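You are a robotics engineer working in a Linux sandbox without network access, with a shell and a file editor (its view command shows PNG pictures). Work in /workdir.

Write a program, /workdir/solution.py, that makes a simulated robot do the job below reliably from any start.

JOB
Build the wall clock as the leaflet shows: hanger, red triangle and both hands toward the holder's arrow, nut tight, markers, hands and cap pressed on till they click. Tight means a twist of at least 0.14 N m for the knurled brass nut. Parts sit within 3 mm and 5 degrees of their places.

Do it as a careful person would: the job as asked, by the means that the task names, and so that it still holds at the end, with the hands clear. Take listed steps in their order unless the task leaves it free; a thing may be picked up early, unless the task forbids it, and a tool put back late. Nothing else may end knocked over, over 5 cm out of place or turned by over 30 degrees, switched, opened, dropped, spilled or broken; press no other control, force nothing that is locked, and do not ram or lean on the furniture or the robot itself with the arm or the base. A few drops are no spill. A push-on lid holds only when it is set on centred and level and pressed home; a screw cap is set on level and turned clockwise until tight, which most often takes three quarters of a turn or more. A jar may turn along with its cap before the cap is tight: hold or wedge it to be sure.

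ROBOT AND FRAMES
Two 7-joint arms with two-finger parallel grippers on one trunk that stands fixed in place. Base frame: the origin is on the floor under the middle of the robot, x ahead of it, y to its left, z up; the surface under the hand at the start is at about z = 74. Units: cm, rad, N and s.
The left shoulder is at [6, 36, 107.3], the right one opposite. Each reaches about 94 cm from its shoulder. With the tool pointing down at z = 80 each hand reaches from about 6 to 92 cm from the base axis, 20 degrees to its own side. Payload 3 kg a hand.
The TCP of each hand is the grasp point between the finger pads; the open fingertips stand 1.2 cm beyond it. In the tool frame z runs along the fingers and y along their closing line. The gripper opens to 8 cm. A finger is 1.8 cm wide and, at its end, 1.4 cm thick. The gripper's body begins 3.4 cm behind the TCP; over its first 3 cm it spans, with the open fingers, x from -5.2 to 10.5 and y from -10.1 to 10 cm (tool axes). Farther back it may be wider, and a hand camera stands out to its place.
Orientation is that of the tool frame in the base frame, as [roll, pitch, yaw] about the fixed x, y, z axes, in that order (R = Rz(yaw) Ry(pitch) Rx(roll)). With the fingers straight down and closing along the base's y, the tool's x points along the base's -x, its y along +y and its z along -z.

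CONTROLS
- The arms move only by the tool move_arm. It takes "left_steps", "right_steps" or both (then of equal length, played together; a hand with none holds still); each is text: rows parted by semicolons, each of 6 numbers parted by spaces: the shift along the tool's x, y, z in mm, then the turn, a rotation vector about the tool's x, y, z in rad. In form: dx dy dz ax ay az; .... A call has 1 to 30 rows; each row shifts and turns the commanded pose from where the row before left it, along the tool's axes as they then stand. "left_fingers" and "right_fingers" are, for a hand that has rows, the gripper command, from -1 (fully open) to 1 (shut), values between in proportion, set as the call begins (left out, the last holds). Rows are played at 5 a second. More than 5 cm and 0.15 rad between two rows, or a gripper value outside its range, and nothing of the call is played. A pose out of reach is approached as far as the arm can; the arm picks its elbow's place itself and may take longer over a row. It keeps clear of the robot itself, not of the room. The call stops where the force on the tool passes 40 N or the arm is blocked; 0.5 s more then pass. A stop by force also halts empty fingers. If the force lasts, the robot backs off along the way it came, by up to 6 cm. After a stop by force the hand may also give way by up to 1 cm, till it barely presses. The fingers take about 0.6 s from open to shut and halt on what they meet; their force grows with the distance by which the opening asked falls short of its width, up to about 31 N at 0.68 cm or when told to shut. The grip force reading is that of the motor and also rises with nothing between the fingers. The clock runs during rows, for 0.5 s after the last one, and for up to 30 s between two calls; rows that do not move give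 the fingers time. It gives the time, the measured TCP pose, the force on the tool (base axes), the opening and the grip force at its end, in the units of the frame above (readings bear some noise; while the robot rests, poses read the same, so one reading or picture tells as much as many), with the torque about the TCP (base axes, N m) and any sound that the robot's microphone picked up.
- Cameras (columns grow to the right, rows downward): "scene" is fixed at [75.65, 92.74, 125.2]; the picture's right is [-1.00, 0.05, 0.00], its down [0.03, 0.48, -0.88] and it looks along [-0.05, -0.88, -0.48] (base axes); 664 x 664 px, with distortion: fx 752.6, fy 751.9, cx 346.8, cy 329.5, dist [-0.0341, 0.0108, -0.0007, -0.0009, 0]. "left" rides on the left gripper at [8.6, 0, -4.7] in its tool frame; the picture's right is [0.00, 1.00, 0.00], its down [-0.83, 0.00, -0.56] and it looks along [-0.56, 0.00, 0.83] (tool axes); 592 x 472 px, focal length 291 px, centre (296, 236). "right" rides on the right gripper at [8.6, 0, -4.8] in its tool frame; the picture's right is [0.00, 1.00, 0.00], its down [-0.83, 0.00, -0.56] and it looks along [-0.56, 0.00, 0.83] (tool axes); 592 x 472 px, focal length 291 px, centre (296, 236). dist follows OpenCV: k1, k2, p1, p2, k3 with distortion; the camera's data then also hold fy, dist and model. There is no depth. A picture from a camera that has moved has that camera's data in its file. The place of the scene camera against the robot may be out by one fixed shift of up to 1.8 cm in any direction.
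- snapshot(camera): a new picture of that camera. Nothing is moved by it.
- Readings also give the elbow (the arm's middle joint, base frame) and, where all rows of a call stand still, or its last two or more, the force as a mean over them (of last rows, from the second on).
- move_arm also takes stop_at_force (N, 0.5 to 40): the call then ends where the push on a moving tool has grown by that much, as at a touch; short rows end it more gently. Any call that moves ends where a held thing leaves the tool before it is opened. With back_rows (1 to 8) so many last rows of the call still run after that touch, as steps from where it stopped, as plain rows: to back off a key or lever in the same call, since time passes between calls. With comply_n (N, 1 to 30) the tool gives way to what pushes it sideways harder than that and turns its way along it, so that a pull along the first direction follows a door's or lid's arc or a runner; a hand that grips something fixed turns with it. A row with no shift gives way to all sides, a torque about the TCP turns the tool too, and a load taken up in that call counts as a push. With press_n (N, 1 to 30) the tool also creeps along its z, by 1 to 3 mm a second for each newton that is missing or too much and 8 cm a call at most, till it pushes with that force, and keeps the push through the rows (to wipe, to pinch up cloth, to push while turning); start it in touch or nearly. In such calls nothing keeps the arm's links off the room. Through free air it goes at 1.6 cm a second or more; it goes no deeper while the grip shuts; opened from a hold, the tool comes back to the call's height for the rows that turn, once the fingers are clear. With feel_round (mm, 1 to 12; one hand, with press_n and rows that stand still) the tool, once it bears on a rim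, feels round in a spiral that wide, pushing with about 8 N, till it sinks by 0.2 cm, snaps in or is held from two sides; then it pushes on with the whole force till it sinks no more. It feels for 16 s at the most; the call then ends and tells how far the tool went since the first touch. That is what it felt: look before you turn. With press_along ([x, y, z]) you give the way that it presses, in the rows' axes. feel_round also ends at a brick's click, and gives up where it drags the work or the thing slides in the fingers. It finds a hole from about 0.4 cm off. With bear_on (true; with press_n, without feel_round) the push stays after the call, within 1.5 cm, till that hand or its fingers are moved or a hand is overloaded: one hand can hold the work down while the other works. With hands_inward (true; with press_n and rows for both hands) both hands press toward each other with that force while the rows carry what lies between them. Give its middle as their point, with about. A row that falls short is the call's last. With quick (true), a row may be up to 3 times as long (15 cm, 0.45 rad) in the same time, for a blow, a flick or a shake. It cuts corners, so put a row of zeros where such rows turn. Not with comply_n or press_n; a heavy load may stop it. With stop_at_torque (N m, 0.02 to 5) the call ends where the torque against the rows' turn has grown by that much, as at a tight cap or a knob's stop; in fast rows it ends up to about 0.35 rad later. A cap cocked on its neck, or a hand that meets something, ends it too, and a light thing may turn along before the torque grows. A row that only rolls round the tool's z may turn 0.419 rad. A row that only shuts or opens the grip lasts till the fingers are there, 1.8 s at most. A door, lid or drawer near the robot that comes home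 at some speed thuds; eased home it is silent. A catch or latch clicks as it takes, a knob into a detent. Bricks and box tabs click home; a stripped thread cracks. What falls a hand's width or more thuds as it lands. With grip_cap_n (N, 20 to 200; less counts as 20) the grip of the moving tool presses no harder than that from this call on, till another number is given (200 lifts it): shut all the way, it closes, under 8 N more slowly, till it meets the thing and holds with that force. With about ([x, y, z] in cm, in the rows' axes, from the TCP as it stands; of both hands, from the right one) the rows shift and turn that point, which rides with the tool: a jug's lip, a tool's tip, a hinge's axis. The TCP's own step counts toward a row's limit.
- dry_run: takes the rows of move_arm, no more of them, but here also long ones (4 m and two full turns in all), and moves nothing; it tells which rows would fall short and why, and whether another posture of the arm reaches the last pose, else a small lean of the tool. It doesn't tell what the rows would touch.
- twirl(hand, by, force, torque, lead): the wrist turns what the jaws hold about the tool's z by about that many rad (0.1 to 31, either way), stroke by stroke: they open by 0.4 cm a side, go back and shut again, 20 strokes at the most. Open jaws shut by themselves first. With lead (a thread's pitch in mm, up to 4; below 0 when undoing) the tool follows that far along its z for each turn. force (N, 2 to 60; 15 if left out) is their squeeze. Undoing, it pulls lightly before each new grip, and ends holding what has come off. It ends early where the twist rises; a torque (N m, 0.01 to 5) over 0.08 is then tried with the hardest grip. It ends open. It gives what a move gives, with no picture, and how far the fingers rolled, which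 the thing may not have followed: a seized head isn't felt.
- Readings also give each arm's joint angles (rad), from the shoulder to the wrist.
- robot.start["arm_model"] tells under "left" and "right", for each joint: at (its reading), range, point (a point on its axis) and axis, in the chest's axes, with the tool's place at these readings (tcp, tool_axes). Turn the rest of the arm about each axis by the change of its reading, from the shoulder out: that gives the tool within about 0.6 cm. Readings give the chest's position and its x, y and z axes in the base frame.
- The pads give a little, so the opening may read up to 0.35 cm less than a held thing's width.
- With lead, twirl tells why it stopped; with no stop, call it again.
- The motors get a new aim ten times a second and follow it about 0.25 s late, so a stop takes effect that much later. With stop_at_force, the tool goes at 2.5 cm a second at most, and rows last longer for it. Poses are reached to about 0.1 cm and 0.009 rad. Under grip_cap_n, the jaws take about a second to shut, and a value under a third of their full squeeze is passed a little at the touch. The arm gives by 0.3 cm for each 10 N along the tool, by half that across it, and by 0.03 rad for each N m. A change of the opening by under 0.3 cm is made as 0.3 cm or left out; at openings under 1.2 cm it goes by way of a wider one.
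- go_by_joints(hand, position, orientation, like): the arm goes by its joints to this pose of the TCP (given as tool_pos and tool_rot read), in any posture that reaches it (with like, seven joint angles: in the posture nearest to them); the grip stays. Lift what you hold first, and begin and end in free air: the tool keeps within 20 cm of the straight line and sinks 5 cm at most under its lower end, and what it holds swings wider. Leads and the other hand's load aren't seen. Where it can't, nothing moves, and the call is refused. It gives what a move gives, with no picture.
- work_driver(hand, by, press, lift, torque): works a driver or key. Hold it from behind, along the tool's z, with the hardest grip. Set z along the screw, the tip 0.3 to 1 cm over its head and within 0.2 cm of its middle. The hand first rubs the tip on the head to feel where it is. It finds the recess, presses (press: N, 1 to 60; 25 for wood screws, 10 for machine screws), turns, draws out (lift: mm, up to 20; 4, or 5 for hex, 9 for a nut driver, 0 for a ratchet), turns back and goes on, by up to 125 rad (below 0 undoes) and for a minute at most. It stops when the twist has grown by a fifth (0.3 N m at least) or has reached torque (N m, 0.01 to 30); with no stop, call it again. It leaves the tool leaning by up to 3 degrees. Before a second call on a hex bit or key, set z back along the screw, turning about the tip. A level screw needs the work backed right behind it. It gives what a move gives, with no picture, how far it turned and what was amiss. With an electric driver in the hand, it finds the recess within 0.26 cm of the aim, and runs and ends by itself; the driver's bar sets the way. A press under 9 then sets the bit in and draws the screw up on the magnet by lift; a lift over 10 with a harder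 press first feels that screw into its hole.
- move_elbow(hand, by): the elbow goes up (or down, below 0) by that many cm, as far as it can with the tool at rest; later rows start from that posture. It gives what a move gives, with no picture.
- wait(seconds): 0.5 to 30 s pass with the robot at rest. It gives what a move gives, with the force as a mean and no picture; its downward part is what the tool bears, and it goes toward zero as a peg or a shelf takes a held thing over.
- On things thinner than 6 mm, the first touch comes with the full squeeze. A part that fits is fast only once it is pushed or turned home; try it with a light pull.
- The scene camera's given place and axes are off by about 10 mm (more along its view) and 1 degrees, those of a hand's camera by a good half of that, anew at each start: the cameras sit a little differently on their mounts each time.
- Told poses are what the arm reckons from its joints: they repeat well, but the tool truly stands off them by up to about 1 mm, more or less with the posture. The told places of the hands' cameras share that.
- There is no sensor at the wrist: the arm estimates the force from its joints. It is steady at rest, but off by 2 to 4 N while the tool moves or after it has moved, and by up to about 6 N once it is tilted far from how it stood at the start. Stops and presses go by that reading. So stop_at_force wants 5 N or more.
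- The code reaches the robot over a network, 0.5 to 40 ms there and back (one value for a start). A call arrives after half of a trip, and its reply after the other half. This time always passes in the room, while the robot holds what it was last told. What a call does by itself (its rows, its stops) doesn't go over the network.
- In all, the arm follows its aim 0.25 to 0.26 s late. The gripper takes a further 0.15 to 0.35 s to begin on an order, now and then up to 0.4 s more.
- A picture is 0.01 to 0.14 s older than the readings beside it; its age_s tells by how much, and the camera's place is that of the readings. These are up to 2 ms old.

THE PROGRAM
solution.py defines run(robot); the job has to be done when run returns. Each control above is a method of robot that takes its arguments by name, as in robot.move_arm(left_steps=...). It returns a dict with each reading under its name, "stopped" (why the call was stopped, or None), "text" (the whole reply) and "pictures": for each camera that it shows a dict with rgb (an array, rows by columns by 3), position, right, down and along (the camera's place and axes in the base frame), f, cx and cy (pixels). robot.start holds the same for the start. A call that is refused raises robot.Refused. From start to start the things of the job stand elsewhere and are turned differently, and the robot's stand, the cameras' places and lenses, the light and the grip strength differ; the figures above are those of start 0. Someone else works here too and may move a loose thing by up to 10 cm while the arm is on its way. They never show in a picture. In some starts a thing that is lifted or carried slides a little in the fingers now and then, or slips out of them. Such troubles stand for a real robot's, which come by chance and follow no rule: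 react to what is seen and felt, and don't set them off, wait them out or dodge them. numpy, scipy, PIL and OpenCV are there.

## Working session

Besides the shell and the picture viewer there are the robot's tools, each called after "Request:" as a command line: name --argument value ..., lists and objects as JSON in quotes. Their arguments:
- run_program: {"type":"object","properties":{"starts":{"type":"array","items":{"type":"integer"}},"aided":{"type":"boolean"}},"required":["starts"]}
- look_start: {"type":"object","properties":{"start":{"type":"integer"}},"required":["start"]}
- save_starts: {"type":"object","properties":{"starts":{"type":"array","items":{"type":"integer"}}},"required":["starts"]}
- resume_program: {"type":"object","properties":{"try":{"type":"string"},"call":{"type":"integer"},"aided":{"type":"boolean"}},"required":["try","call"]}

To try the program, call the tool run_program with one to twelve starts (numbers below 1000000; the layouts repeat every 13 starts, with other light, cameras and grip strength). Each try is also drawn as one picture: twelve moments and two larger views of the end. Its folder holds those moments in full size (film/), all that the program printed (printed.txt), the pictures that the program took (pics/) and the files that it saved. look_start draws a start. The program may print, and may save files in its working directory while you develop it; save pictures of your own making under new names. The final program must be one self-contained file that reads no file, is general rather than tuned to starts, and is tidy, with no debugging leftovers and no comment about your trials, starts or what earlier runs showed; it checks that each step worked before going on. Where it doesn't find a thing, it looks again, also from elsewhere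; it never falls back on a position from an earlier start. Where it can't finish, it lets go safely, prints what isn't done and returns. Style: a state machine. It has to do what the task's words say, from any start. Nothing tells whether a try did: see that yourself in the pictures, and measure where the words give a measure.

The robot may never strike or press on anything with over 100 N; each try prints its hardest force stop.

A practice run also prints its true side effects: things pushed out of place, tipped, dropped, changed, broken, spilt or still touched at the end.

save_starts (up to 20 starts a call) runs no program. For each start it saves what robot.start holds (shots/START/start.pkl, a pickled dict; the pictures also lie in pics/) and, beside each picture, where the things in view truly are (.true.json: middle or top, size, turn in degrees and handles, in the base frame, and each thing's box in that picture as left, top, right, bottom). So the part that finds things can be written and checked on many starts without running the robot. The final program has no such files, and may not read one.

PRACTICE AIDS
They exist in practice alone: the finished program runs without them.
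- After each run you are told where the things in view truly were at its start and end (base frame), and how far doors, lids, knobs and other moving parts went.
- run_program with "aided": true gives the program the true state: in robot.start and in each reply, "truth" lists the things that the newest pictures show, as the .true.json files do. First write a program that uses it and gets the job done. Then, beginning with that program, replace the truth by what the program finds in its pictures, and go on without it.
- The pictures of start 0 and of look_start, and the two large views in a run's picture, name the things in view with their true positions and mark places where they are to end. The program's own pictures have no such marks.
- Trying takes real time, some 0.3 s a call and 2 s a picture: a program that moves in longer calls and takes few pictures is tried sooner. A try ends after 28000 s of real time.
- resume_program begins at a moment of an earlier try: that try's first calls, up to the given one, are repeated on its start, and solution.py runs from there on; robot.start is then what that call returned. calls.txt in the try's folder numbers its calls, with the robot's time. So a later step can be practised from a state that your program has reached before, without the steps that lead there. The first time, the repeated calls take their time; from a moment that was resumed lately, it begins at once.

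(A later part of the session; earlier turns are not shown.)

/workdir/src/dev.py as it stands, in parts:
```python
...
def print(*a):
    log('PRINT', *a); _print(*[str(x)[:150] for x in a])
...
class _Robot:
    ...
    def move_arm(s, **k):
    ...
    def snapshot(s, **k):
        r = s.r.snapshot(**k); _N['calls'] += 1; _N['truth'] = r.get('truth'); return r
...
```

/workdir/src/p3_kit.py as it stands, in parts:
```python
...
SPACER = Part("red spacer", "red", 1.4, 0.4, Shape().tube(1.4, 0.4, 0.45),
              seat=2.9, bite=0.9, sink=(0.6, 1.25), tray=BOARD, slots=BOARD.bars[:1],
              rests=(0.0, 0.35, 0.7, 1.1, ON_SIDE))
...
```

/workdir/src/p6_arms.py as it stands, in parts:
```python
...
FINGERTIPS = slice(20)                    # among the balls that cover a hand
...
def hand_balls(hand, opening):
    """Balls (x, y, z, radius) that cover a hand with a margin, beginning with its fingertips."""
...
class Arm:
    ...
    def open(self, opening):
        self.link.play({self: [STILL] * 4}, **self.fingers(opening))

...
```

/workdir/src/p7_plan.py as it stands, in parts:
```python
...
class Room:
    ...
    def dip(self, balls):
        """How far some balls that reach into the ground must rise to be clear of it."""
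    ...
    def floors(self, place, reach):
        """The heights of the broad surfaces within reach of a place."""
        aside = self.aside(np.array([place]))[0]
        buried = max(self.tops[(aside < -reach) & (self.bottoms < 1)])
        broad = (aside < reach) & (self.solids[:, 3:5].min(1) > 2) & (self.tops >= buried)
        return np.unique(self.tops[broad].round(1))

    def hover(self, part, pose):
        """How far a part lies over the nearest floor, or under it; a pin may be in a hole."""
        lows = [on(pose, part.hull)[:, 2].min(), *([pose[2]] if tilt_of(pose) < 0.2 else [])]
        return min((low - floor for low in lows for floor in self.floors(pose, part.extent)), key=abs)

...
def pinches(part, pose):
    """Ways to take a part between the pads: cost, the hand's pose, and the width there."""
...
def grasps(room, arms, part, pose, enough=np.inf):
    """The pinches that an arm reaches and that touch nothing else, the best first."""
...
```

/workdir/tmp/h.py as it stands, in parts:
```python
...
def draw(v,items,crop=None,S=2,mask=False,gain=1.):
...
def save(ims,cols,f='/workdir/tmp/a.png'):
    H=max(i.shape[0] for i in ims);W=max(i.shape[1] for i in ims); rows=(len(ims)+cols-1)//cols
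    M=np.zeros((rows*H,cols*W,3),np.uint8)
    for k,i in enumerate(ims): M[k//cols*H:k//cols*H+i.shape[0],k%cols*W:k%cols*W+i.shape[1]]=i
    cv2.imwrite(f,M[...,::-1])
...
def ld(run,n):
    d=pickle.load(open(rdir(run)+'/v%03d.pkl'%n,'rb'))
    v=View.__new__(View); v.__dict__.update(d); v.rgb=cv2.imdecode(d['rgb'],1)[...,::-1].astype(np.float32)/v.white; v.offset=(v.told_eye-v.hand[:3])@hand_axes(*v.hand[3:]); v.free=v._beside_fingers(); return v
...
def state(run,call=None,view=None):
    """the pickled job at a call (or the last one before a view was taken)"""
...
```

```bash
cd /workdir && sed -n '/def room(self/,/def sight/p' src/p7*.py; cat src/p3*.py; grep -n "HOLDER\|POCKET\|SCREWS\|POSTS\|WALL" src/p2*.py
```

```text
    def room(self, without=None):
        pocket = level(on(self.holder, POCKET), self.holder[5])
        solids = [prism(self.holder, HOLDER_SIZE, 0, -HOLDER_TOP), prism(moved(pocket, up=-POCKET_FLOOR), CLAMPS, 0.25),
                  *(pillar(place - POCKET_FLOOR * UP, 0.5, 0.5) for place in on(self.holder, SCREWS)),
                  prism(pocket, (POCKET_WIDTH,) * 2, POCKET_WALL - POCKET_FLOOR),
                  *(pillar(place, 0.65, POST_TOP - POCKET_FLOOR) for place in on(self.holder, POSTS))]
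        if self.dial is not None:
            solids += [pillar(self.dial, DIAL_RADIUS, 0, -DIAL_THICK),
                       pillar(self.stand, STAND_RADIUS, -DIAL_THICK, -DIAL_STAND)]
        for tray, pose in self.trays.items():
            solids += [prism(pose, tray.size, 0, -tray.top)]
            solids += [prism(level(on(pose, bar), pose[5]), BAR, 0, -bar[2]) for bar in tray.bars]
        parts = [(part, pose) for part, poses in self.stock.items() for pose in poses if pose is not without]
        parts += [(part, self.seat(part, hole)) for part, hole in self.fitted]
        parts += [] if self.movement is None else [(MOVEMENT, self.movement)]
        return Room(solids + [solid for part, pose in parts for solid in part_solids(part, pose)])

    def sight(self, view):
# ------------------------------------------------------------------------------------ the kit

WARM, DARK = (0.7, 0.0, -0.7), (-0.58, -0.58, -0.58)      # how wood and rubber differ from the rest

HOLDER_SIZE, HOLDER_TOP = (23.54, 21.05), 0.87
HOLDER_FACE = rectangle(*HOLDER_SIZE)
HOLDER = Shape(WARM).polygon(HOLDER_FACE, 0, BRIM, count=25)
POCKET = np.array([-1.25, 0.0, 0.03])                     # in the holder's frame; x is the arrow
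POCKET_WIDTH, POCKET_FLOOR, POCKET_WALL = 7.8, HOLDER_TOP + POCKET[2], 1.7
POCKET_PLAY = 0.033                                       # how far the movement can turn in it, either way
POSTS, POST_TOP = [POCKET + (x, y, 0) for x, y in rectangle(11.04, 11.04)], 3.25
CLAMPS, SCREWS = (2.35, 25.4), [POCKET + (0, y, 0) for y in (-11.7, 11.7)]
ARROW = np.array([[9.5, 0.5, 0], [9.5, -0.5, 0], [10.2, 0, 0]])

SHAFT_BRASS, SHAFT_SLEEVE, SHAFT_TIP = 4.2, 5.25, 6.7     # their tops, above the movement's foot
MOVEMENT_FACE, MOVEMENT_TOP = rectangle(5.57, 5.57), 1.92


def with_case(shape):
    return shape.polygon(MOVEMENT_FACE, MOVEMENT_TOP, BRIM, 16).polygon(MOVEMENT_FACE, 0.17, FOOT, 16)


def with_hanger(shape):
    corners = [(3.2, -0.9), (5.2, -0.9), (5.2, 0.9), (3.2, 0.9)]
    for start, end in zip(corners, corners[1:]):
        shape.line(start, end, 0.22, count=8)
    return shape.ring(0.39, 0.22, centre=(4.31, 0), count=12)


def with_shaft(shape):
    shape.wall(0.26, 4.4, 5.2).wall(0.16, 5.5, 6.4).ring(0.11, SHAFT_TIP - 0.03, (30, 90), count=16)
    return shape.ring(0.26, SHAFT_SLEEVE, BRIM, count=12, crease=True)


CASE, HANGER = with_case(Shape()), with_hanger(Shape())
IN_POCKET = Shape().polygon(MOVEMENT_FACE, MOVEMENT_TOP, BRIM, 16).wall(0.395, 2.3, 4.1).wall(0.26, 4.4, 5.2)

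DIAL_RADIUS, DIAL_THICK, STAND_RADIUS = 9.5, 1.0, 4.2
DIAL_STAND, DIAL_SEAT = 7.0, 4.3                          # its face, on the stand and in place
TRIANGLE = [(4.27, -1.22), (6.36, 0.0), (4.27, 1.22)]
HOLES = circle(7.8, count=12)                             # counter-clockwise from the triangle
GOLD_HOLES, WHITE_HOLES = (0, 3, 9, 6), (1, 2, 11, 4, 10, 8, 5, 7)        # the far ones first
PIN, PIN_RADIUS = 0.75, 0.24


def dial_shape(filled=(), bare=False):
    """The dial, with its face's middle as origin and markers standing in some holes."""
    shape = Shape().ring(DIAL_RADIUS, 0, BRIM, count=120).ring(DIAL_RADIUS, -DIAL_THICK, FOOT, count=120)
    for k, hole in enumerate(HOLES[:, :2]):
        gold = k in GOLD_HOLES
        if k in filled:
            shape.ring(0.75 if gold else 0.45, 1.08, (45, 90), hole, 12, crease=True)
            shape.ring(0.95 if gold else 0.65, 0.88, TOP, hole, 12)
        else:
            shape.ring(1.17 if gold else 0.62, 0, TOP, hole, 16).ring(0.285, 0, TOP, hole, 10)
    return (shape.ring(0.43, 0, count=16) if bare else shape).polygon(TRIANGLE, 0, count=6)


@dataclass(eq=False)
class Tray:
    name: str
    size: tuple
    top: float
    bars: tuple = ()               # the middles of the tops of the bars that carry its flat parts


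BAR = (0.8, 3.9)
BOARD = Tray("parts board", (25, 11), 0.8, bars=((-9, 2.75, 0.8), (-3, 2.75, 0.8)))
BLOCK = Tray("marker block", (25, 8.4), 1.4)
ON_SIDE, FLIPPED = np.pi / 2, np.pi - 1e-3


@dataclass(eq=False)
class Part:
    """A part that is pinched, with the middle of its underside as origin."""
    name: str
    colour: str
    radius: float                  # where it is pinched
    height: float
    shape: Shape
    seat: float                    # where it ends
    bite: float                    # how far below its top the fingertips reach
    sink: tuple                    # heights over its seat: to which it is lowered, and at which it is on
    tray: Tray = None
    slots: list = ()               # where it waits, in the tray's frame
    rests: tuple = (0.0,)          # the tilts at which it may lie after a fall
    holes: tuple = (None,)         # of the dial, which take it; None is the middle
    pin: float = 0.0
    body: float = 0.0              # half the width of a case under the pinched part
    blade: float = 0.0             # how far a blade or hanger stands out along its x
    pointer: Shape = None          # a clock hand without its hub
    clicks: bool = False
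    resting: float = 0.0           # how high over its seat it stays when it is only set on

    @property
    def entry(self):
        """The height over its seat at which it meets what takes it."""
        if self.body:
            return POCKET_WALL - POCKET_FLOOR
        return self.pin or POCKET_FLOOR + SHAFT_TIP - self.seat

    @property
    def flat(self):
        return self.height < 0.5

    @property
    def extent(self):
        return max(self.radius, self.blade)

    @property
    def hull(self):
        """Points on it, of which one is the lowest however it lies."""
        return np.vstack([self.shape.points, circle(self.radius), -self.pin * UP])

    @property
    def skin(self):
        """Points that show its colour from all sides."""
        if self.body:
            return circle(0.75 * self.body, MOVEMENT_TOP, 8)
        spine = [(share * self.blade, 0, 0.12) for share in (0.35, 0.5, 0.65, 0.8) if self.blade]
        return np.vstack([circle(0.68 * self.radius, 0.6 * self.height, 8), *spine])


def marker(name, colour, radius, columns, holes, propped):
    shape = Shape(lid=radius).stud([(radius, 0), (radius, 0.8), (radius - 0.2, 1.0)], creases=True) \
        .wall(PIN_RADIUS, -0.55, -0.05, 4).ring(0.12, -0.72, (-90, -30), count=8)
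    return Part(name, colour, radius, 1.0, shape, seat=4.36, bite=0.68, sink=(0.1, 0.4), tray=BLOCK,
                slots=[(-10.5 + 4.2 * k, y, 0) for k in columns for y in (-2.2, 2.2)],
                rests=(0.0, *propped, ON_SIDE, FLIPPED), holes=holes, pin=PIN)


def clock_hand(name, colour, bore, widths, length, slot, seat, on_at):
    flank = list(zip((1.0, length - 0.78), widths))
    corners = [(x, -y) for x, y in flank] + [(length, 0)] + flank[::-1]
    shape, pointer = Shape().tube(0.7, 0.8, bore), Shape()
    for edges, (start, end, count) in product((shape, pointer), zip(corners, corners[1:], (14, 4, 4, 14))):
        edges.line(start, end, 0.15, BRIM, count).line(start, end, 0.08, FOOT, count)
    return Part(name, colour, 0.7, 0.8, shape, seat, bite=0.6, sink=(0.0, on_at), tray=BOARD, slots=[slot],
                rests=(0.0, ON_SIDE, FLIPPED), blade=length, pointer=pointer, clicks=True)


MOVEMENT = Part("movement", "black", 0.395, SHAFT_BRASS, with_shaft(with_hanger(with_case(Shape()))),
                seat=POCKET_FLOOR, bite=0.95, sink=(-0.15, 0.35), rests=(0.0, 0.2, 0.45), body=2.8, blade=5.3)
SPACER = Part("red spacer", "red", 1.4, 0.4, Shape().tube(1.4, 0.4, 0.45),
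              seat=2.9, bite=0.9, sink=(0.6, 1.25), tray=BOARD, slots=BOARD.bars[:1],
              rests=(0.0, 0.35, 0.7, 1.1, ON_SIDE))
WASHER = Part("washer", "steel", 1.05, 0.16, Shape().disc(1.05, 0.16).disc(0.455, 0.16),
              seat=4.3, bite=0.5, sink=(0.42, 0.55), tray=BOARD, slots=BOARD.bars[1:],
              rests=(0.0, 0.3, 0.6))
NUT = Part("nut", "brass", 1.1, 0.8, Shape().tube(1.11, 0.8, 0.435),
           seat=4.46, bite=0.6, sink=(0.3, 0.56), tray=BOARD, slots=[(3, 2.75, 0)], rests=(0.0, ON_SIDE), resting=0.4)
GOLD = marker("gold marker", "brass", 0.95, (0, 1), GOLD_HOLES, propped=[0.72])
WHITE = marker("white marker", "white", 0.65, (2, 3, 4, 5), WHITE_HOLES, propped=[0.96, 2.36])
HOUR = clock_hand("hour hand", "orange", 0.273, (0.455, 0.38), 4.38, (-10, -2.75, 0), 5.4, 0.45)
MINUTE = clock_hand("minute hand", "white", 0.171, (0.35, 0.27), 6.38, (1, -2.75, 0), 6.25, 0.9)
CAP = Part("cap", "black", 0.65, 1.1, Shape().stud([(0.65, 0), (0.65, 0.8), (0.5, 0.99), (0.2, 1.09)]),
           seat=7.1, bite=0.85, sink=(0.0, 0.3), tray=BOARD, slots=[(9, 2.75, 0)],
           rests=(0.0, ON_SIDE, 2.25, 2.7, FLIPPED), clicks=True)
SMALL_PARTS = (SPACER, WASHER, NUT, GOLD, WHITE, HOUR, MINUTE, CAP)
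```

```bash
cd /workdir && cat > tmp/vv.py <<'E'
exec(open('/workdir/tmp/h.py').read())
run=sys.argv[1]
save([draw(ld(run,int(n)),[],S=1) for n in sys.argv[3:]],int(sys.argv[2]))
E
python tmp/vv.py 73.106 2 36 37 38 39
```

```text
(no output)
```

View /workdir/tmp/a.png

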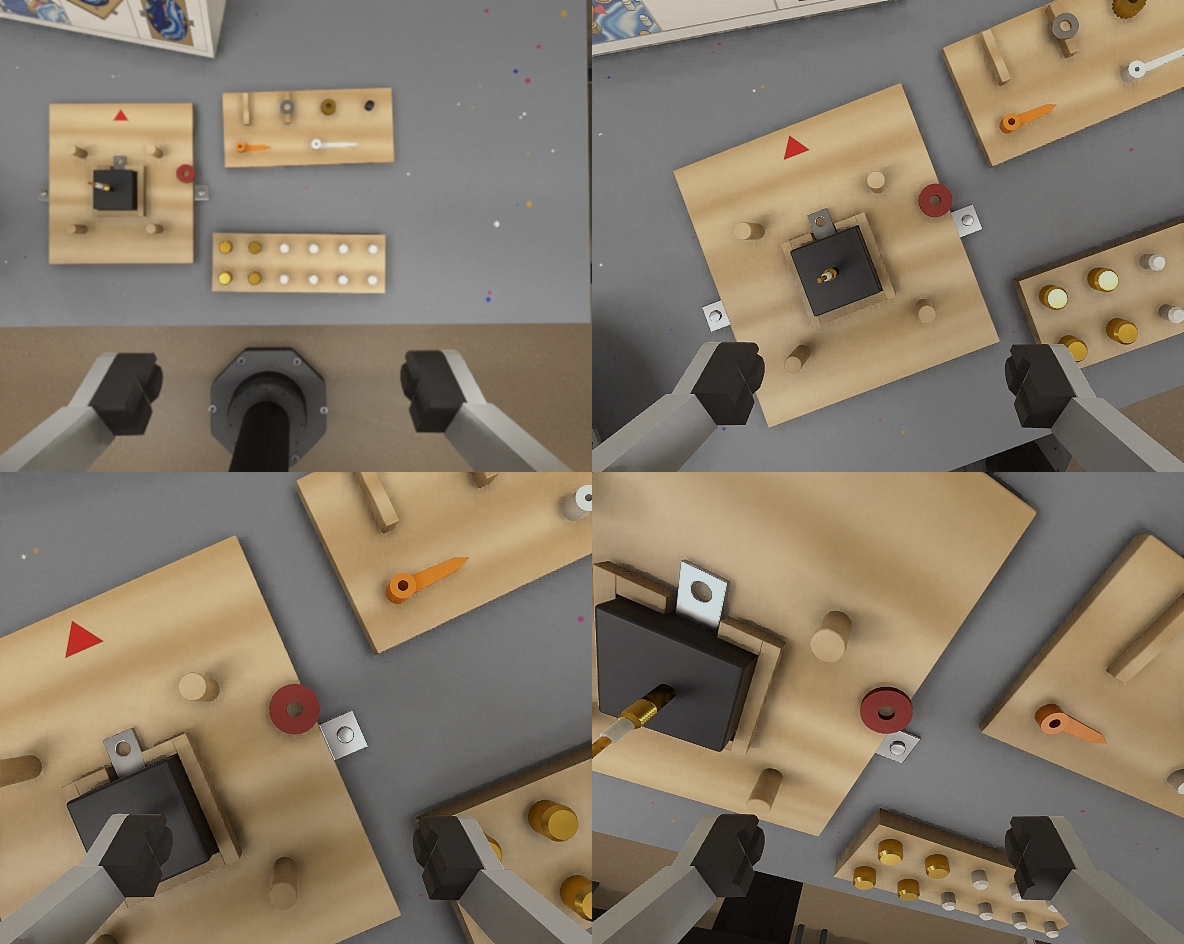

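```bash
cd /workdir && cat > tmp/t1.py <<'E'
exec(open('/workdir/tmp/h.py').read())
job=state('73.106',call=111)
step=job.step; pose=step.hints[0]; print(pose)
room=job.bench.room(without=pose)
print(room.hover(SPACER,pose), room.floors(pose,SPACER.extent))
g=grasps(room,job.arms,SPACER,pose); print(len(g))
import collections
C=collections.Counter()
for cost,hand,width in pinches(SPACER,pose):
    balls=hand_balls(hand,width+0.6); lift=room.dip(balls[FINGERTIPS])
    C[(round(hand[4],2),round(lift,2))]+=1
print(sorted(C.items())[:60])
E
python tmp/t1.py
```

```text
[75.538  5.381  0.9    0.     0.     0.   ]
0.0 [0.  0.9]
0
[((np.float64(-1.19), np.float64(0.87)), 24), ((np.float64(-1.12), np.float64(0.88)), 24), ((np.float64(-1.05), np.float64(0.89)), 24), ((np.float64(-0.98), np.float64(0.89)), 24), ((np.float64(-0.91), np.float64(0.89)), 24), ((np.float64(-0.84), np.float64(0.88)), 24), ((np.float64(-0.77), np.float64(0.87)), 24), ((np.float64(-0.7), np.float64(0.85)), 24), ((np.float64(-0.63), np.float64(0.66)), 24), ((np.float64(-0.56), np.float64(0.65)), 24), ((np.float64(-0.49), np.float64(0.65)), 24), ((np.float64(-0.42), np.float64(0.64)), 24), ((np.float64(-0.35), np.float64(0.63)), 24), ((np.float64(-0.28), np.float64(0.61)), 24), ((np.float64(-0.21), np.float64(0.6)), 24), ((np.float64(-0.14), np.float64(0.58)), 1), ((np.float64(-0.14), np.float64(0.59)), 23), ((np.float64(-0.07), np.float64(0.58)), 24), ((np.float64(0.0), np.float64(0.58)), 24), ((np.float64(0.07), np.float64(0.58)), 24), ((np.float64(0.14), np.float64(0.58)), 1), ((np.float64(0.14), np.float64(0.59)), 23), ((np.float64(0.21), np.float64(0.6)), 24), ((np.float64(0.28), np.float64(0.61)), 24), ((np.float64(0.35), np.float64(0.63)), 24), ((np.float64(0.42), np.float64(0.64)), 24), ((np.float64(0.49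), np.float64(0.65)), 24), ((np.float64(0.56), np.float64(0.65)), 24), ((np.float64(0.63), np.float64(0.66)), 24), ((np.float64(0.7), np.float64(0.85)), 24), ((np.float64(0.77), np.float64(0.87)), 24), ((np.float64(0.84), np.float64(0.88)), 24), ((np.float64(0.91), np.float64(0.89)), 24), ((np.float64(0.98), np.float64(0.89)), 24), ((np.float64(1.05), np.float64(0.89)), 24), ((np.float64(1.12), np.float64(0.88)), 24), ((np.float64(1.19), np.float64(0.87)), 24)]
```

```bash
cd /workdir && cat > solution.py <<'E'
import numpy as np
from scipy.spatial.transform import Rotation
def show(tag, r):
    print(tag, r.get('t'), r.get('right_tool_pos'), r.get('right_tool_rot'), 'F', r.get('right_wrist_force'), r.get('right_opening'), 'HEARD', r.get('heard'), 'STOP', r.get('stopped'))
def run(robot):
    r = robot.start
    show('start', r)
    s = robot.snapshot(camera='right'); print(list(s.keys()), s['text'][:300])
    down = -Rotation.from_euler('xyz', r['right_tool_rot']).as_matrix()[2]
    for d in (4, 1.6, 1.6, 1.6, 1.6):
        row = ' '.join('%.4f' % x for x in down * d) + ' 0 0 0; 0 0 0 0 0 0; 0 0 0 0 0 0'
        show('push', robot.move_arm(right_steps=row))
        s = robot.snapshot(camera='right'); print(s['text'][:200], s.get('heard'))
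E
```

```text
(no output)
```

Request:
resume_program --try "072_start106" --call 811 --aided true

```text
start 106: the program ran to its end; ended at 1392 s after 11 calls; force stops 0; side effects: clock hour is still touched; picture: runs/074_start106/film.png
truly, at the start (base frame, cm): clock movement middle [86.8, 37.9, 77.4], turned -18.0 degrees; red rubber spacer middle [84.8, -3.5, 75.8], turned -88.0 degrees; blue resin dial middle [66.9, 44.7, 80.5], turned -129.0 degrees; steel washer middle [85.0, -9.5, 75.7], turned -88.0 degrees; knurled brass nut middle [85.2, -15.5, 75.2], turned -88.0 degrees; large gold marker middle [60.4, -0.5, 75.6], turned -91.0 degrees; large gold marker middle [60.3, -4.7, 75.6], turned -91.0 degrees; large gold marker middle [64.8, -0.6, 75.6], turned -91.0 degrees; large gold marker middle [64.7, -4.8, 75.6], turned -91.0 degrees; small white marker middle [60.3, -8.9, 75.6], turned -91.0 degrees; small white marker middle [60.2, -13.1, 75.6], turned -91.0 degrees; small white marker middle [60.1, -17.3, 75.6], turned -91.0 degrees; small white marker middle [60.0, -21.5, 75.6], turned -91.0 degrees; small white marker middle [64.7, -9.0, 75.6], turned -91.0 degrees; small white marker middle [64.6, -13.2, 75.6], turned -91.0 degrees; small white marker middle [64.5, -17.4, 75.6], turned -91.0 degrees
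truly, at the end (base frame, cm): clock movement middle [74.3, 14.9, 78.3], turned -90.0 degrees; red rubber spacer middle [73.0, 14.9, 77.1], turned -76.0 degrees; blue resin dial middle [73.1, 14.9, 77.8], turned -91.0 degrees; steel washer middle [73.1, 14.9, 78.4], turned -80.0 degrees; knurled brass nut middle [73.1, 14.9, 78.9], turned -109.0 degrees; large gold marker middle [80.9, 14.7, 78.5], turned -60.0 degrees; large gold marker middle [72.9, 7.1, 78.5], turned -86.0 degrees; large gold marker middle [73.2, 22.7, 78.5], turned -54.0 degrees; large gold marker middle [65.3, 15.0, 78.5], turned -78.0 degrees; small white marker middle [79.9, 18.7, 78.5], turned -57.0 degrees; small white marker middle [69.3, 21.7, 78.5], turned -71.0 degrees; small white marker middle [76.8, 8.1, 78.5], turned -71.0 degrees; small white marker middle [77.1, 21.6, 78.5], turned -70.0 degrees; small white marker middle [79.7, 10.9, 78.5], turned -64.0 degrees; small white marker middle [66.4, 18.9, 78.5], turned -62.0 degrees; short hour hand middle [75.0, 14.9, 79.9], turned -91.0 degrees
start 1386.2 [73.05, 14.84, 80.98] [3.138, -0.354, 0.771] F [0.1, 1.2, 0.6] 1.28 HEARD None STOP None
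['stopped', 'text', 'taken', 'truth', 'pictures'] taken
push 1387.4 [73.05, 14.86, 80.97] [3.138, -0.356, 0.771] F [-1.9, -0.1, 6.1] 1.28 HEARD None STOP None
taken None
push 1388.5 [73.05, 14.86, 80.97] [3.138, -0.356, 0.771] F [-3.8, -1.5, 9.3] 1.28 HEARD None STOP None
taken None
push 1389.7 [73.05, 14.86, 80.96] [3.138, -0.358, 0.772] F [-4.5, -2.1, 10.8] 1.28 HEARD None STOP None
taken None
push 1390.8 [73.05, 14.87, 80.96] [3.138, -0.358, 0.772] F [-5.9, -3.0, 13.8] 1.28 HEARD None STOP None
taken None
push 1392.0 [73.05, 14.87, 80.95] [3.14, -0.359, 0.771] F [-6.8, -2.1, 16.6] 1.28 HEARD None STOP None
taken None
```

```bash
cd /workdir && sed -n '/STATE fit_part hour/,/STATE find_part minute/p' runs/073_start111/log.txt | cut -c1-170; sed -i 's/for d in (4, 1.6, 1.6, 1.6, 1.6):/for d in [4] + [1.6] * 16:/; s/; print(s\[.text.\]\[:200\], s.get(.heard.))//' solution.py; sed -i "s/^        s = robot.snapshot(camera='right')$/        s = robot.snapshot(camera='right'); print([(t['centre'],t['yaw'],t['tilt']) for t in s['truth'] if 'hour' in t['name']])/" solution.py; tail -5 solution.py
```

```text
STATE fit_part hour hand call 715 t 1147.9
   #716 r 23 [72.99 14.8   7.  ] F [1.4 3.2 4.2] tz 0.18 op 1.29 30.0 stop_at_force=6
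      err [ 0.01 -0.01  0.06 -0.    0.11  0.  ]
   LOOK v162 right [73.1  14.77  7.04 43.89 20.28  0.09]
   SCAN measure [162] [73.13 14.81  5.52  0.04 -0.2  -0.41] 0.45 T spacer [73.0, 14.9, 77.1] -75.0 0
   MEAS [162] [73.13 14.84  5.52  0.04 -0.2  -0.39] d [-0.01 -0.04  0.    0.    0.    0.02] 0.85 T spacer [73.0, 14.9, 77.1] -75.0 0
   FIT points_so [162] [73.14 14.84  5.52  0.04 -0.2  -0.43] d [ 0.01  0.    0.    0.    0.   -0.04] 0.91 T spacer [73.0, 14.9, 77.1] -75.0 0
   #718 r 3 [73.   14.82  6.99] F [1.3 2.6 9.6] tz 0.15 op 1.29 30.4
   LOOK v163 right [73.11 14.79  7.03 44.   20.23 -0.32]
   SCAN measure [163] [73.14 14.79  5.51 -0.28 -0.43  1.87] 0.40 T spacer [73.0, 14.9, 77.1] -75.0 0
   MEAS [163] [73.13 14.88  5.51 -0.28 -0.43 -0.54] d [-0.02  0.03  0.    0.    0.   -0.12] 0.74 T spacer [73.0, 14.9, 77.1] -75.0 0
   FIT points_so [163] [73.13 14.88  5.51 -0.28 -0.43 -0.59] d [ 0.01  0.    0.    0.    0.   -0.05] 0.91 T spacer [73.0, 14.9, 77.1] -75.0 0
   #720 r 3 [73.   14.83  6.99] F [ 0.7  2.3 11.4] tz 0.14 op 1.29 30.1
   LOOK v164 right [73.11 14.8   7.03 44.   20.23 -0.32]
   SCAN measure [164] [73.13 14.83  5.51 -0.28 -0.43 -0.54] 0.39 T spacer [73.0, 14.9, 77.1] -75.0 0
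   MEAS [164] [73.14 14.89  5.51 -0.28 -0.43 -0.66] d [ 0.01 -0.    0.    0.    0.   -0.11] 0.77 T spacer [73.0, 14.9, 77.1] -75.0 0
   FIT points_so [164] [73.14 14.89  5.51 -0.28 -0.43 -0.71] d [ 0.01  0.    0.    0.    0.   -0.05] 0.91 T spacer [73.0, 14.9, 77.1] -75.0 0
   #722 r 3 [73.01 14.84  6.98] F [-0.5  1.4 14.3] tz 0.15 op 1.29 29.9
   LOOK v165 right [73.12 14.81  7.02 44.   20.28 -0.26]
   SCAN measure [165] [73.25 14.94  5.5   4.57 -5.38  1.66] 0.39 T spacer [73.0, 14.9, 77.1] -75.0 0
   MEAS [165] [73.14 14.9   5.5  -0.2  -0.43 -0.54] d [-0.01 -0.    0.    0.    0.    0.09] 0.65 T spacer [73.0, 14.9, 77.1] -75.0 0
   FIT points_so [165] [73.15 14.9   5.5  -0.2  -0.43 -0.59] d [ 0.01  0.    0.    0.    0.   -0.05] 0.88 T spacer [73.0, 14.9, 77.1] -75.0 0
   #724 r 3 [73.01 14.84  6.97] F [-1.9  2.1 15.9] tz 0.15 op 1.29 30.6
   LOOK v166 right [73.12 14.81  7.01 44.   20.28 -0.26]
   SCAN measure [166] [73.2  14.83  5.49 -0.2  -0.43 -0.54] 0.41 T spacer [73.0, 14.9, 77.1] -75.0 0
   MEAS [166] [73.16 14.89  5.49 -0.2  -0.43 -0.54] d [ 0.02 -0.01  0.    0.    0.    0.  ] 0.68 T spacer [73.0, 14.9, 77.1] -75.0 0
   FIT points_so [166] [73.17 14.89  5.49 -0.2  -0.43 -0.59] d [ 0.01  0.    0.    0.    0.   -0.05] 0.91 T spacer [73.0, 14.9, 77.1] -75.0 0
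   #726 r 3 [72.98 14.83  6.88] F [-3.1  1.  18.1] tz 0.14 op 1.29 30.2 HEARD snap
   #727 r 3 [72.98 14.83  6.89] F [1.4 4.2 8.9] tz 0.13 op 1.29 30.1
   #728 r 3 [72.98 14.83  6.89] F [2.8 5.1 5.6] tz 0.14 op 1.29 29.6
   #729 r 4 [72.98 14.83  6.89] F [2.1 2.3 1.1] tz 0.13 op 2.27 0.0 right=0.43
   #730 r 5 [72.98 14.75 11.37] F [ 0.9  1.  -1.7] tz 0.21 op 2.27 0.1
STATE check_part hour hand call 730 t 1165.9
   LOOK v167 right [73.09 14.72 11.41 44.   19.82 -0.21]
   FIT sight [167] [73.1  14.86  4.36  0.06 -0.03 -0.53] d [-0.01 -0.    0.06  0.06 -0.03  0.06] 0.92 T nut [73.1, 14.9, 78.9] -112.0 0
   SCAN find_on_seat [167] [73.22 14.98  5.61  0.    0.   -2.51] 0.66 T nut [73.1, 14.9, 78.9] -112.0 0
   FIT find_on_seat [167] [73.17 14.96  5.58  0.95  2.12 -1.65] d [-0.05 -0.02 -0.03  0.95  2.12  0.86] 0.90 T nut [73.1, 14.9, 78.9] -112.0 0
   FIT points_so [167] [73.16 14.96  5.58  0.95  2.12 -1.66] d [-0.01  0.    0.    0.    0.   -0.  ] 1.00 T nut [73.1, 14.9, 78.9] -112.0 0
STATE find_part minute hand call 731 t 1165.9
    down = -Rotation.from_euler('xyz', r['right_tool_rot']).as_matrix()[2]
    for d in [4] + [1.6] * 16:
        row = ' '.join('%.4f' % x for x in down * d) + ' 0 0 0; 0 0 0 0 0 0; 0 0 0 0 0 0'
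        show('push', robot.move_arm(right_steps=row))
        s = robot.snapshot(camera='right'); print([(t['centre'],t['yaw'],t['tilt']) for t in s['truth'] if 'hour' in t['name']])
```

Request:
resume_program --try "072_start106" --call 811 --aided true

```text
start 106: the program ran to its end; ended at 1406 s after 35 calls; force stops 1, the hardest at 42 N; side effects: clock hour is still touched; picture: runs/075_start106/film.png
truly, at the start (base frame, cm): clock movement middle [86.8, 37.9, 77.4], turned -18.0 degrees; red rubber spacer middle [84.8, -3.5, 75.8], turned -88.0 degrees; blue resin dial middle [66.9, 44.7, 80.5], turned -129.0 degrees; steel washer middle [85.0, -9.5, 75.7], turned -88.0 degrees; knurled brass nut middle [85.2, -15.5, 75.2], turned -88.0 degrees; large gold marker middle [60.4, -0.5, 75.6], turned -91.0 degrees; large gold marker middle [60.3, -4.7, 75.6], turned -91.0 degrees; large gold marker middle [64.8, -0.6, 75.6], turned -91.0 degrees; large gold marker middle [64.7, -4.8, 75.6], turned -91.0 degrees; small white marker middle [60.3, -8.9, 75.6], turned -91.0 degrees; small white marker middle [60.2, -13.1, 75.6], turned -91.0 degrees; small white marker middle [60.1, -17.3, 75.6], turned -91.0 degrees; small white marker middle [60.0, -21.5, 75.6], turned -91.0 degrees; small white marker middle [64.7, -9.0, 75.6], turned -91.0 degrees; small white marker middle [64.6, -13.2, 75.6], turned -91.0 degrees; small white marker middle [64.5, -17.4, 75.6], turned -91.0 degrees
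truly, at the end (base frame, cm): clock movement middle [74.3, 15.0, 78.3], turned -90.0 degrees; blue resin dial middle [73.1, 14.9, 77.8], turned -91.0 degrees; knurled brass nut middle [73.1, 15.0, 78.9], turned -109.0 degrees; large gold marker middle [80.9, 14.8, 78.5], turned -60.0 degrees; large gold marker middle [72.9, 7.1, 78.5], turned -86.0 degrees; large gold marker middle [73.2, 22.7, 78.5], turned -54.0 degrees; large gold marker middle [65.3, 15.1, 78.5], turned -78.0 degrees; small white marker middle [79.9, 18.7, 78.5], turned -57.0 degrees; small white marker middle [69.3, 21.8, 78.5], turned -71.0 degrees; small white marker middle [76.8, 8.1, 78.5], turned -71.0 degrees; small white marker middle [77.1, 21.6, 78.5], turned -70.0 degrees; small white marker middle [79.7, 10.9, 78.5], turned -64.0 degrees; small white marker middle [66.4, 19.0, 78.5], turned -62.0 degrees; short hour hand middle [74.9, 14.9, 79.8], turned -91.0 degrees; marker block middle [62.4, -11.0, 74.7], turned -91.0 degrees; parts board middle [82.4, -12.5, 74.8], turned -88.0 degrees
', 'pictures'] taken
push 1387.3 [73.05, 14.86, 80.97] [3.138, -0.356, 0.771] F [-1.9, -0.1, 6.3] 1.28 HEARD None STOP None
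[([75.0, 14.9, 79.9], -91.0, 0)]
push 1388.5 [73.05, 14.86, 80.97] [3.138, -0.356, 0.771] F [-3.8, -1.6, 9.2] 1.28 HEARD None STOP None
[([75.0, 14.9, 79.9], -91.0, 0)]
push 1389.7 [73.05, 14.86, 80.96] [3.138, -0.358, 0.771] F [-4.5, -2.1, 10.8] 1.28 HEARD None STOP None
[([75.0, 14.9, 79.9], -91.0, 0)]
push 1390.8 [73.05, 14.87, 80.96] [3.138, -0.358, 0.771] F [-5.9, -3.1, 13.8] 1.28 HEARD None STOP None
[([75.0, 14.9, 79.9], -91.0, 0)]
push 1392.0 [73.05, 14.87, 80.95] [3.14, -0.359, 0.771] F [-6.7, -2.1, 16.6] 1.28 HEARD None STOP None
[([75.0, 14.9, 79.9], -91.0, 0)]
push 1393.1 [73.02, 14.85, 80.89] [3.14, -0.359, 0.771] F [-8.3, -3.1, 17.4] 1.28 HEARD snap STOP None
[([74.9, 14.9, 79.8], -91.0, 0)]
push 1394.3 [73.02, 14.85, 80.89] [3.14, -0.361, 0.771] F [-8.5, -3.7, 20.0] 1.28 HEARD None STOP None
[([74.9, 14.9, 79.8], -91.0, 0)]
push 1395.5 [73.02, 14.86, 80.89] [3.14, -0.361, 0.771] F [-9.2, -4.2, 21.6] 1.28 HEARD None STOP None
[([74.9, 14.9, 79.8], -91.0, 0)]
push 1396.6 [73.02, 14.86, 80.87] [3.138, -0.365, 0.772] F [-10.6, -5.1, 24.3] 1.28 HEARD None STOP None
[([74.9, 14.9, 79.8], -91.0, 0)]
push 1397.8 [73.03, 14.87, 80.86] [3.138, -0.365, 0.772] F [-11.4, -5.7, 25.8] 1.28 HEARD None STOP None
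[([74.9, 14.9, 79.8], -91.0, 0)]
push 1398.9 [73.04, 14.87, 80.84] [3.138, -0.365, 0.772] F [-13.1, -6.8, 28.9] 1.28 HEARD None STOP None
[([74.9, 14.9, 79.8], -91.0, 1)]
push 1400.1 [73.04, 14.88, 80.84] [3.138, -0.367, 0.771] F [-14.2, -7.6, 30.6] 1.28 HEARD None STOP None
[([74.9, 14.9, 79.8], -91.0, 1)]
push 1401.2 [73.06, 14.9, 80.82] [3.138, -0.367, 0.771] F [-15.7, -8.7, 33.6] 1.28 HEARD None STOP None
[([74.9, 14.9, 79.8], -91.0, 1)]
push 1402.3 [73.05, 14.92, 80.82] [3.14, -0.367, 0.771] F [-5.1, -2.3, 4.4] 1.29 HEARD None STOP stopped in row 3 (right hand): the force on the tool passed its limit at 42 N (the readings are from after the stop); the commanded pose is now the measured one
[([74.9, 14.9, 79.8], -91.0, 0)]
push 1403.5 [73.05, 14.92, 80.82] [3.138, -0.368, 0.772] F [-5.4, -3.1, 7.0] 1.29 HEARD None STOP None
[([74.9, 14.9, 79.8], -91.0, 0)]
push 1404.7 [73.05, 14.92, 80.82] [3.138, -0.368, 0.772] F [-6.1, -3.7, 8.5] 1.29 HEARD None STOP None
[([74.9, 14.9, 79.8], -91.0, 0)]
push 1405.8 [73.05, 14.93, 80.82] [3.138, -0.368, 0.772] F [-7.6, -4.7, 11.4] 1.29 HEARD None STOP None
[([74.9, 14.9, 79.8], -91.0, 0)]
```

```bash
cd /workdir && cat tmp/ed.py && cat mk.py && cat tmp/drop.py && sed -n '/def sight(self/,/return seen/p' src/p7*.py && cp -r src src_bak_072
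```

```text
def sub(f,a,b,n=1):
    import glob
    f=glob.glob('/workdir/src/'+f+'*.py')[0]
    s=open(f).read(); assert a in s,(f,a); open(f,'w').write(s.replace(a,b) if n==0 else s.replace(a,b,n))
def between(f,a,b,new):
    import glob
    f=glob.glob('/workdir/src/'+f+'*.py')[0]
    s=open(f).read(); i=s.index(a); j=s.index(b,i+1) if b else len(s); open(f,'w').write(s[:i]+new+s[j:])
import sys,glob,base64,re
# mk.py [final] [stop=..] [resume=43.22:1279:stopword,...] [extra=file]
A=dict(a.split('=') if '=' in a else (a,1) for a in sys.argv[1:])
s=''.join(open(f).read() for f in sorted(glob.glob('/workdir/src/p*.py')))
if 'final' not in A:
    r={}
    for case in A['resume'].split(',') if 'resume' in A else []:
        run,call,stop=(case.split(':')+[''])[:3]; a=run.split('.')
        d=glob.glob('/workdir/runs/%03d_start%s'%(int(a[0]),a[1]))[0]
        t=float(re.search(r'call %d t ([\d.]+)'%int(call),open(d+'/log.txt').read())[1])
        r[t]=(stop or A.get('stop'),base64.b64encode(open(d+'/state%04d.pkl'%int(call),'rb').read()))
    s+='\nSTOP=%r\nRESUMES=%r\n'%(A.get('stop'),r)+open('/workdir/src/dev.py').read()
    if 'extra' in A: s+=open(A['extra']).read()
compile(s,'solution','exec'); open('/workdir/solution.py','w').write(s); print(len(s.split('\n')),'lines')
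_DROPS = {'movement': 1, 'red spacer': 1, 'washer': 1, 'nut': 1, 'gold marker': 2, 'white marker': 3, 'hour hand': 1, 'minute hand': 1, 'cap': 1}
def HOOK(job, name):
    step = job.step
    if name == 'carry_part' and not getattr(step, 'dropped', 0):
        step.dropped = 1
        done = job.__dict__.setdefault('drops', {})
        if done.get(step.name, 0) >= _DROPS[step.name]: return None
        done[step.name] = done.get(step.name, 0) + 1
        rng = np.random.default_rng(int(abs(job.link.reply['t'] * 100)))
        hold, room = job.hold, job.bench.room()
        for hole, hand in islice(placements(room, hold, job.seats()), 1):
            step.hole, step.azimuth = hole, hand[3]
            way = low_route(room, hold, job.aim(step.part.entry + 2))
            k = rng.integers(2, len(way))
            hold.arm.go(*way[:k], step=2.5, rest=0)
            log('PRINT INJECT', step.name, k, len(way), _deg(hold.pose))
            hold.arm.open(hold.width + 1.0)
            raise Trouble('injected drop')
    if name == 'recover' and step.troubles > PATIENCE and step.part in (GOLD, WHITE, HOUR, MINUTE):
        log('PRINT SKIPPED', step.name)
        for arm in job.arms: arm.withdraw()
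        job.hold = None
        return State.DONE
    def sight(self, view):
        """Measures the topmost of holder, movement and dial, and returns whether it is seen in place."""
        if self.dial_on:
            name, shape, z, spread = "dial", dial_shape(self.filled), DIAL_SEAT, (0.3, 0.3, 0.1, 0.003, 0.003, 0.05)
        elif self.movement is not None:
            name, shape, z, spread = "movement", IN_POCKET, POCKET_FLOOR, (0.3, 0.3, 0.01, 0, 0, 0.05)
        else:
            name, shape, z, spread = "holder", HOLDER, HOLDER_TOP, (0.1, 0.1, 0.05, 0, 0, 0)
        before = getattr(self, name)
        pose, support = fit([view], shape, level((*before[:2], z), before[5]), spread, ROUGH)
        seen = support > (0.45 if gap(pose, before) < 0.2 else 0.7)
        if seen:
            setattr(self, name, pose)
        return seen
```

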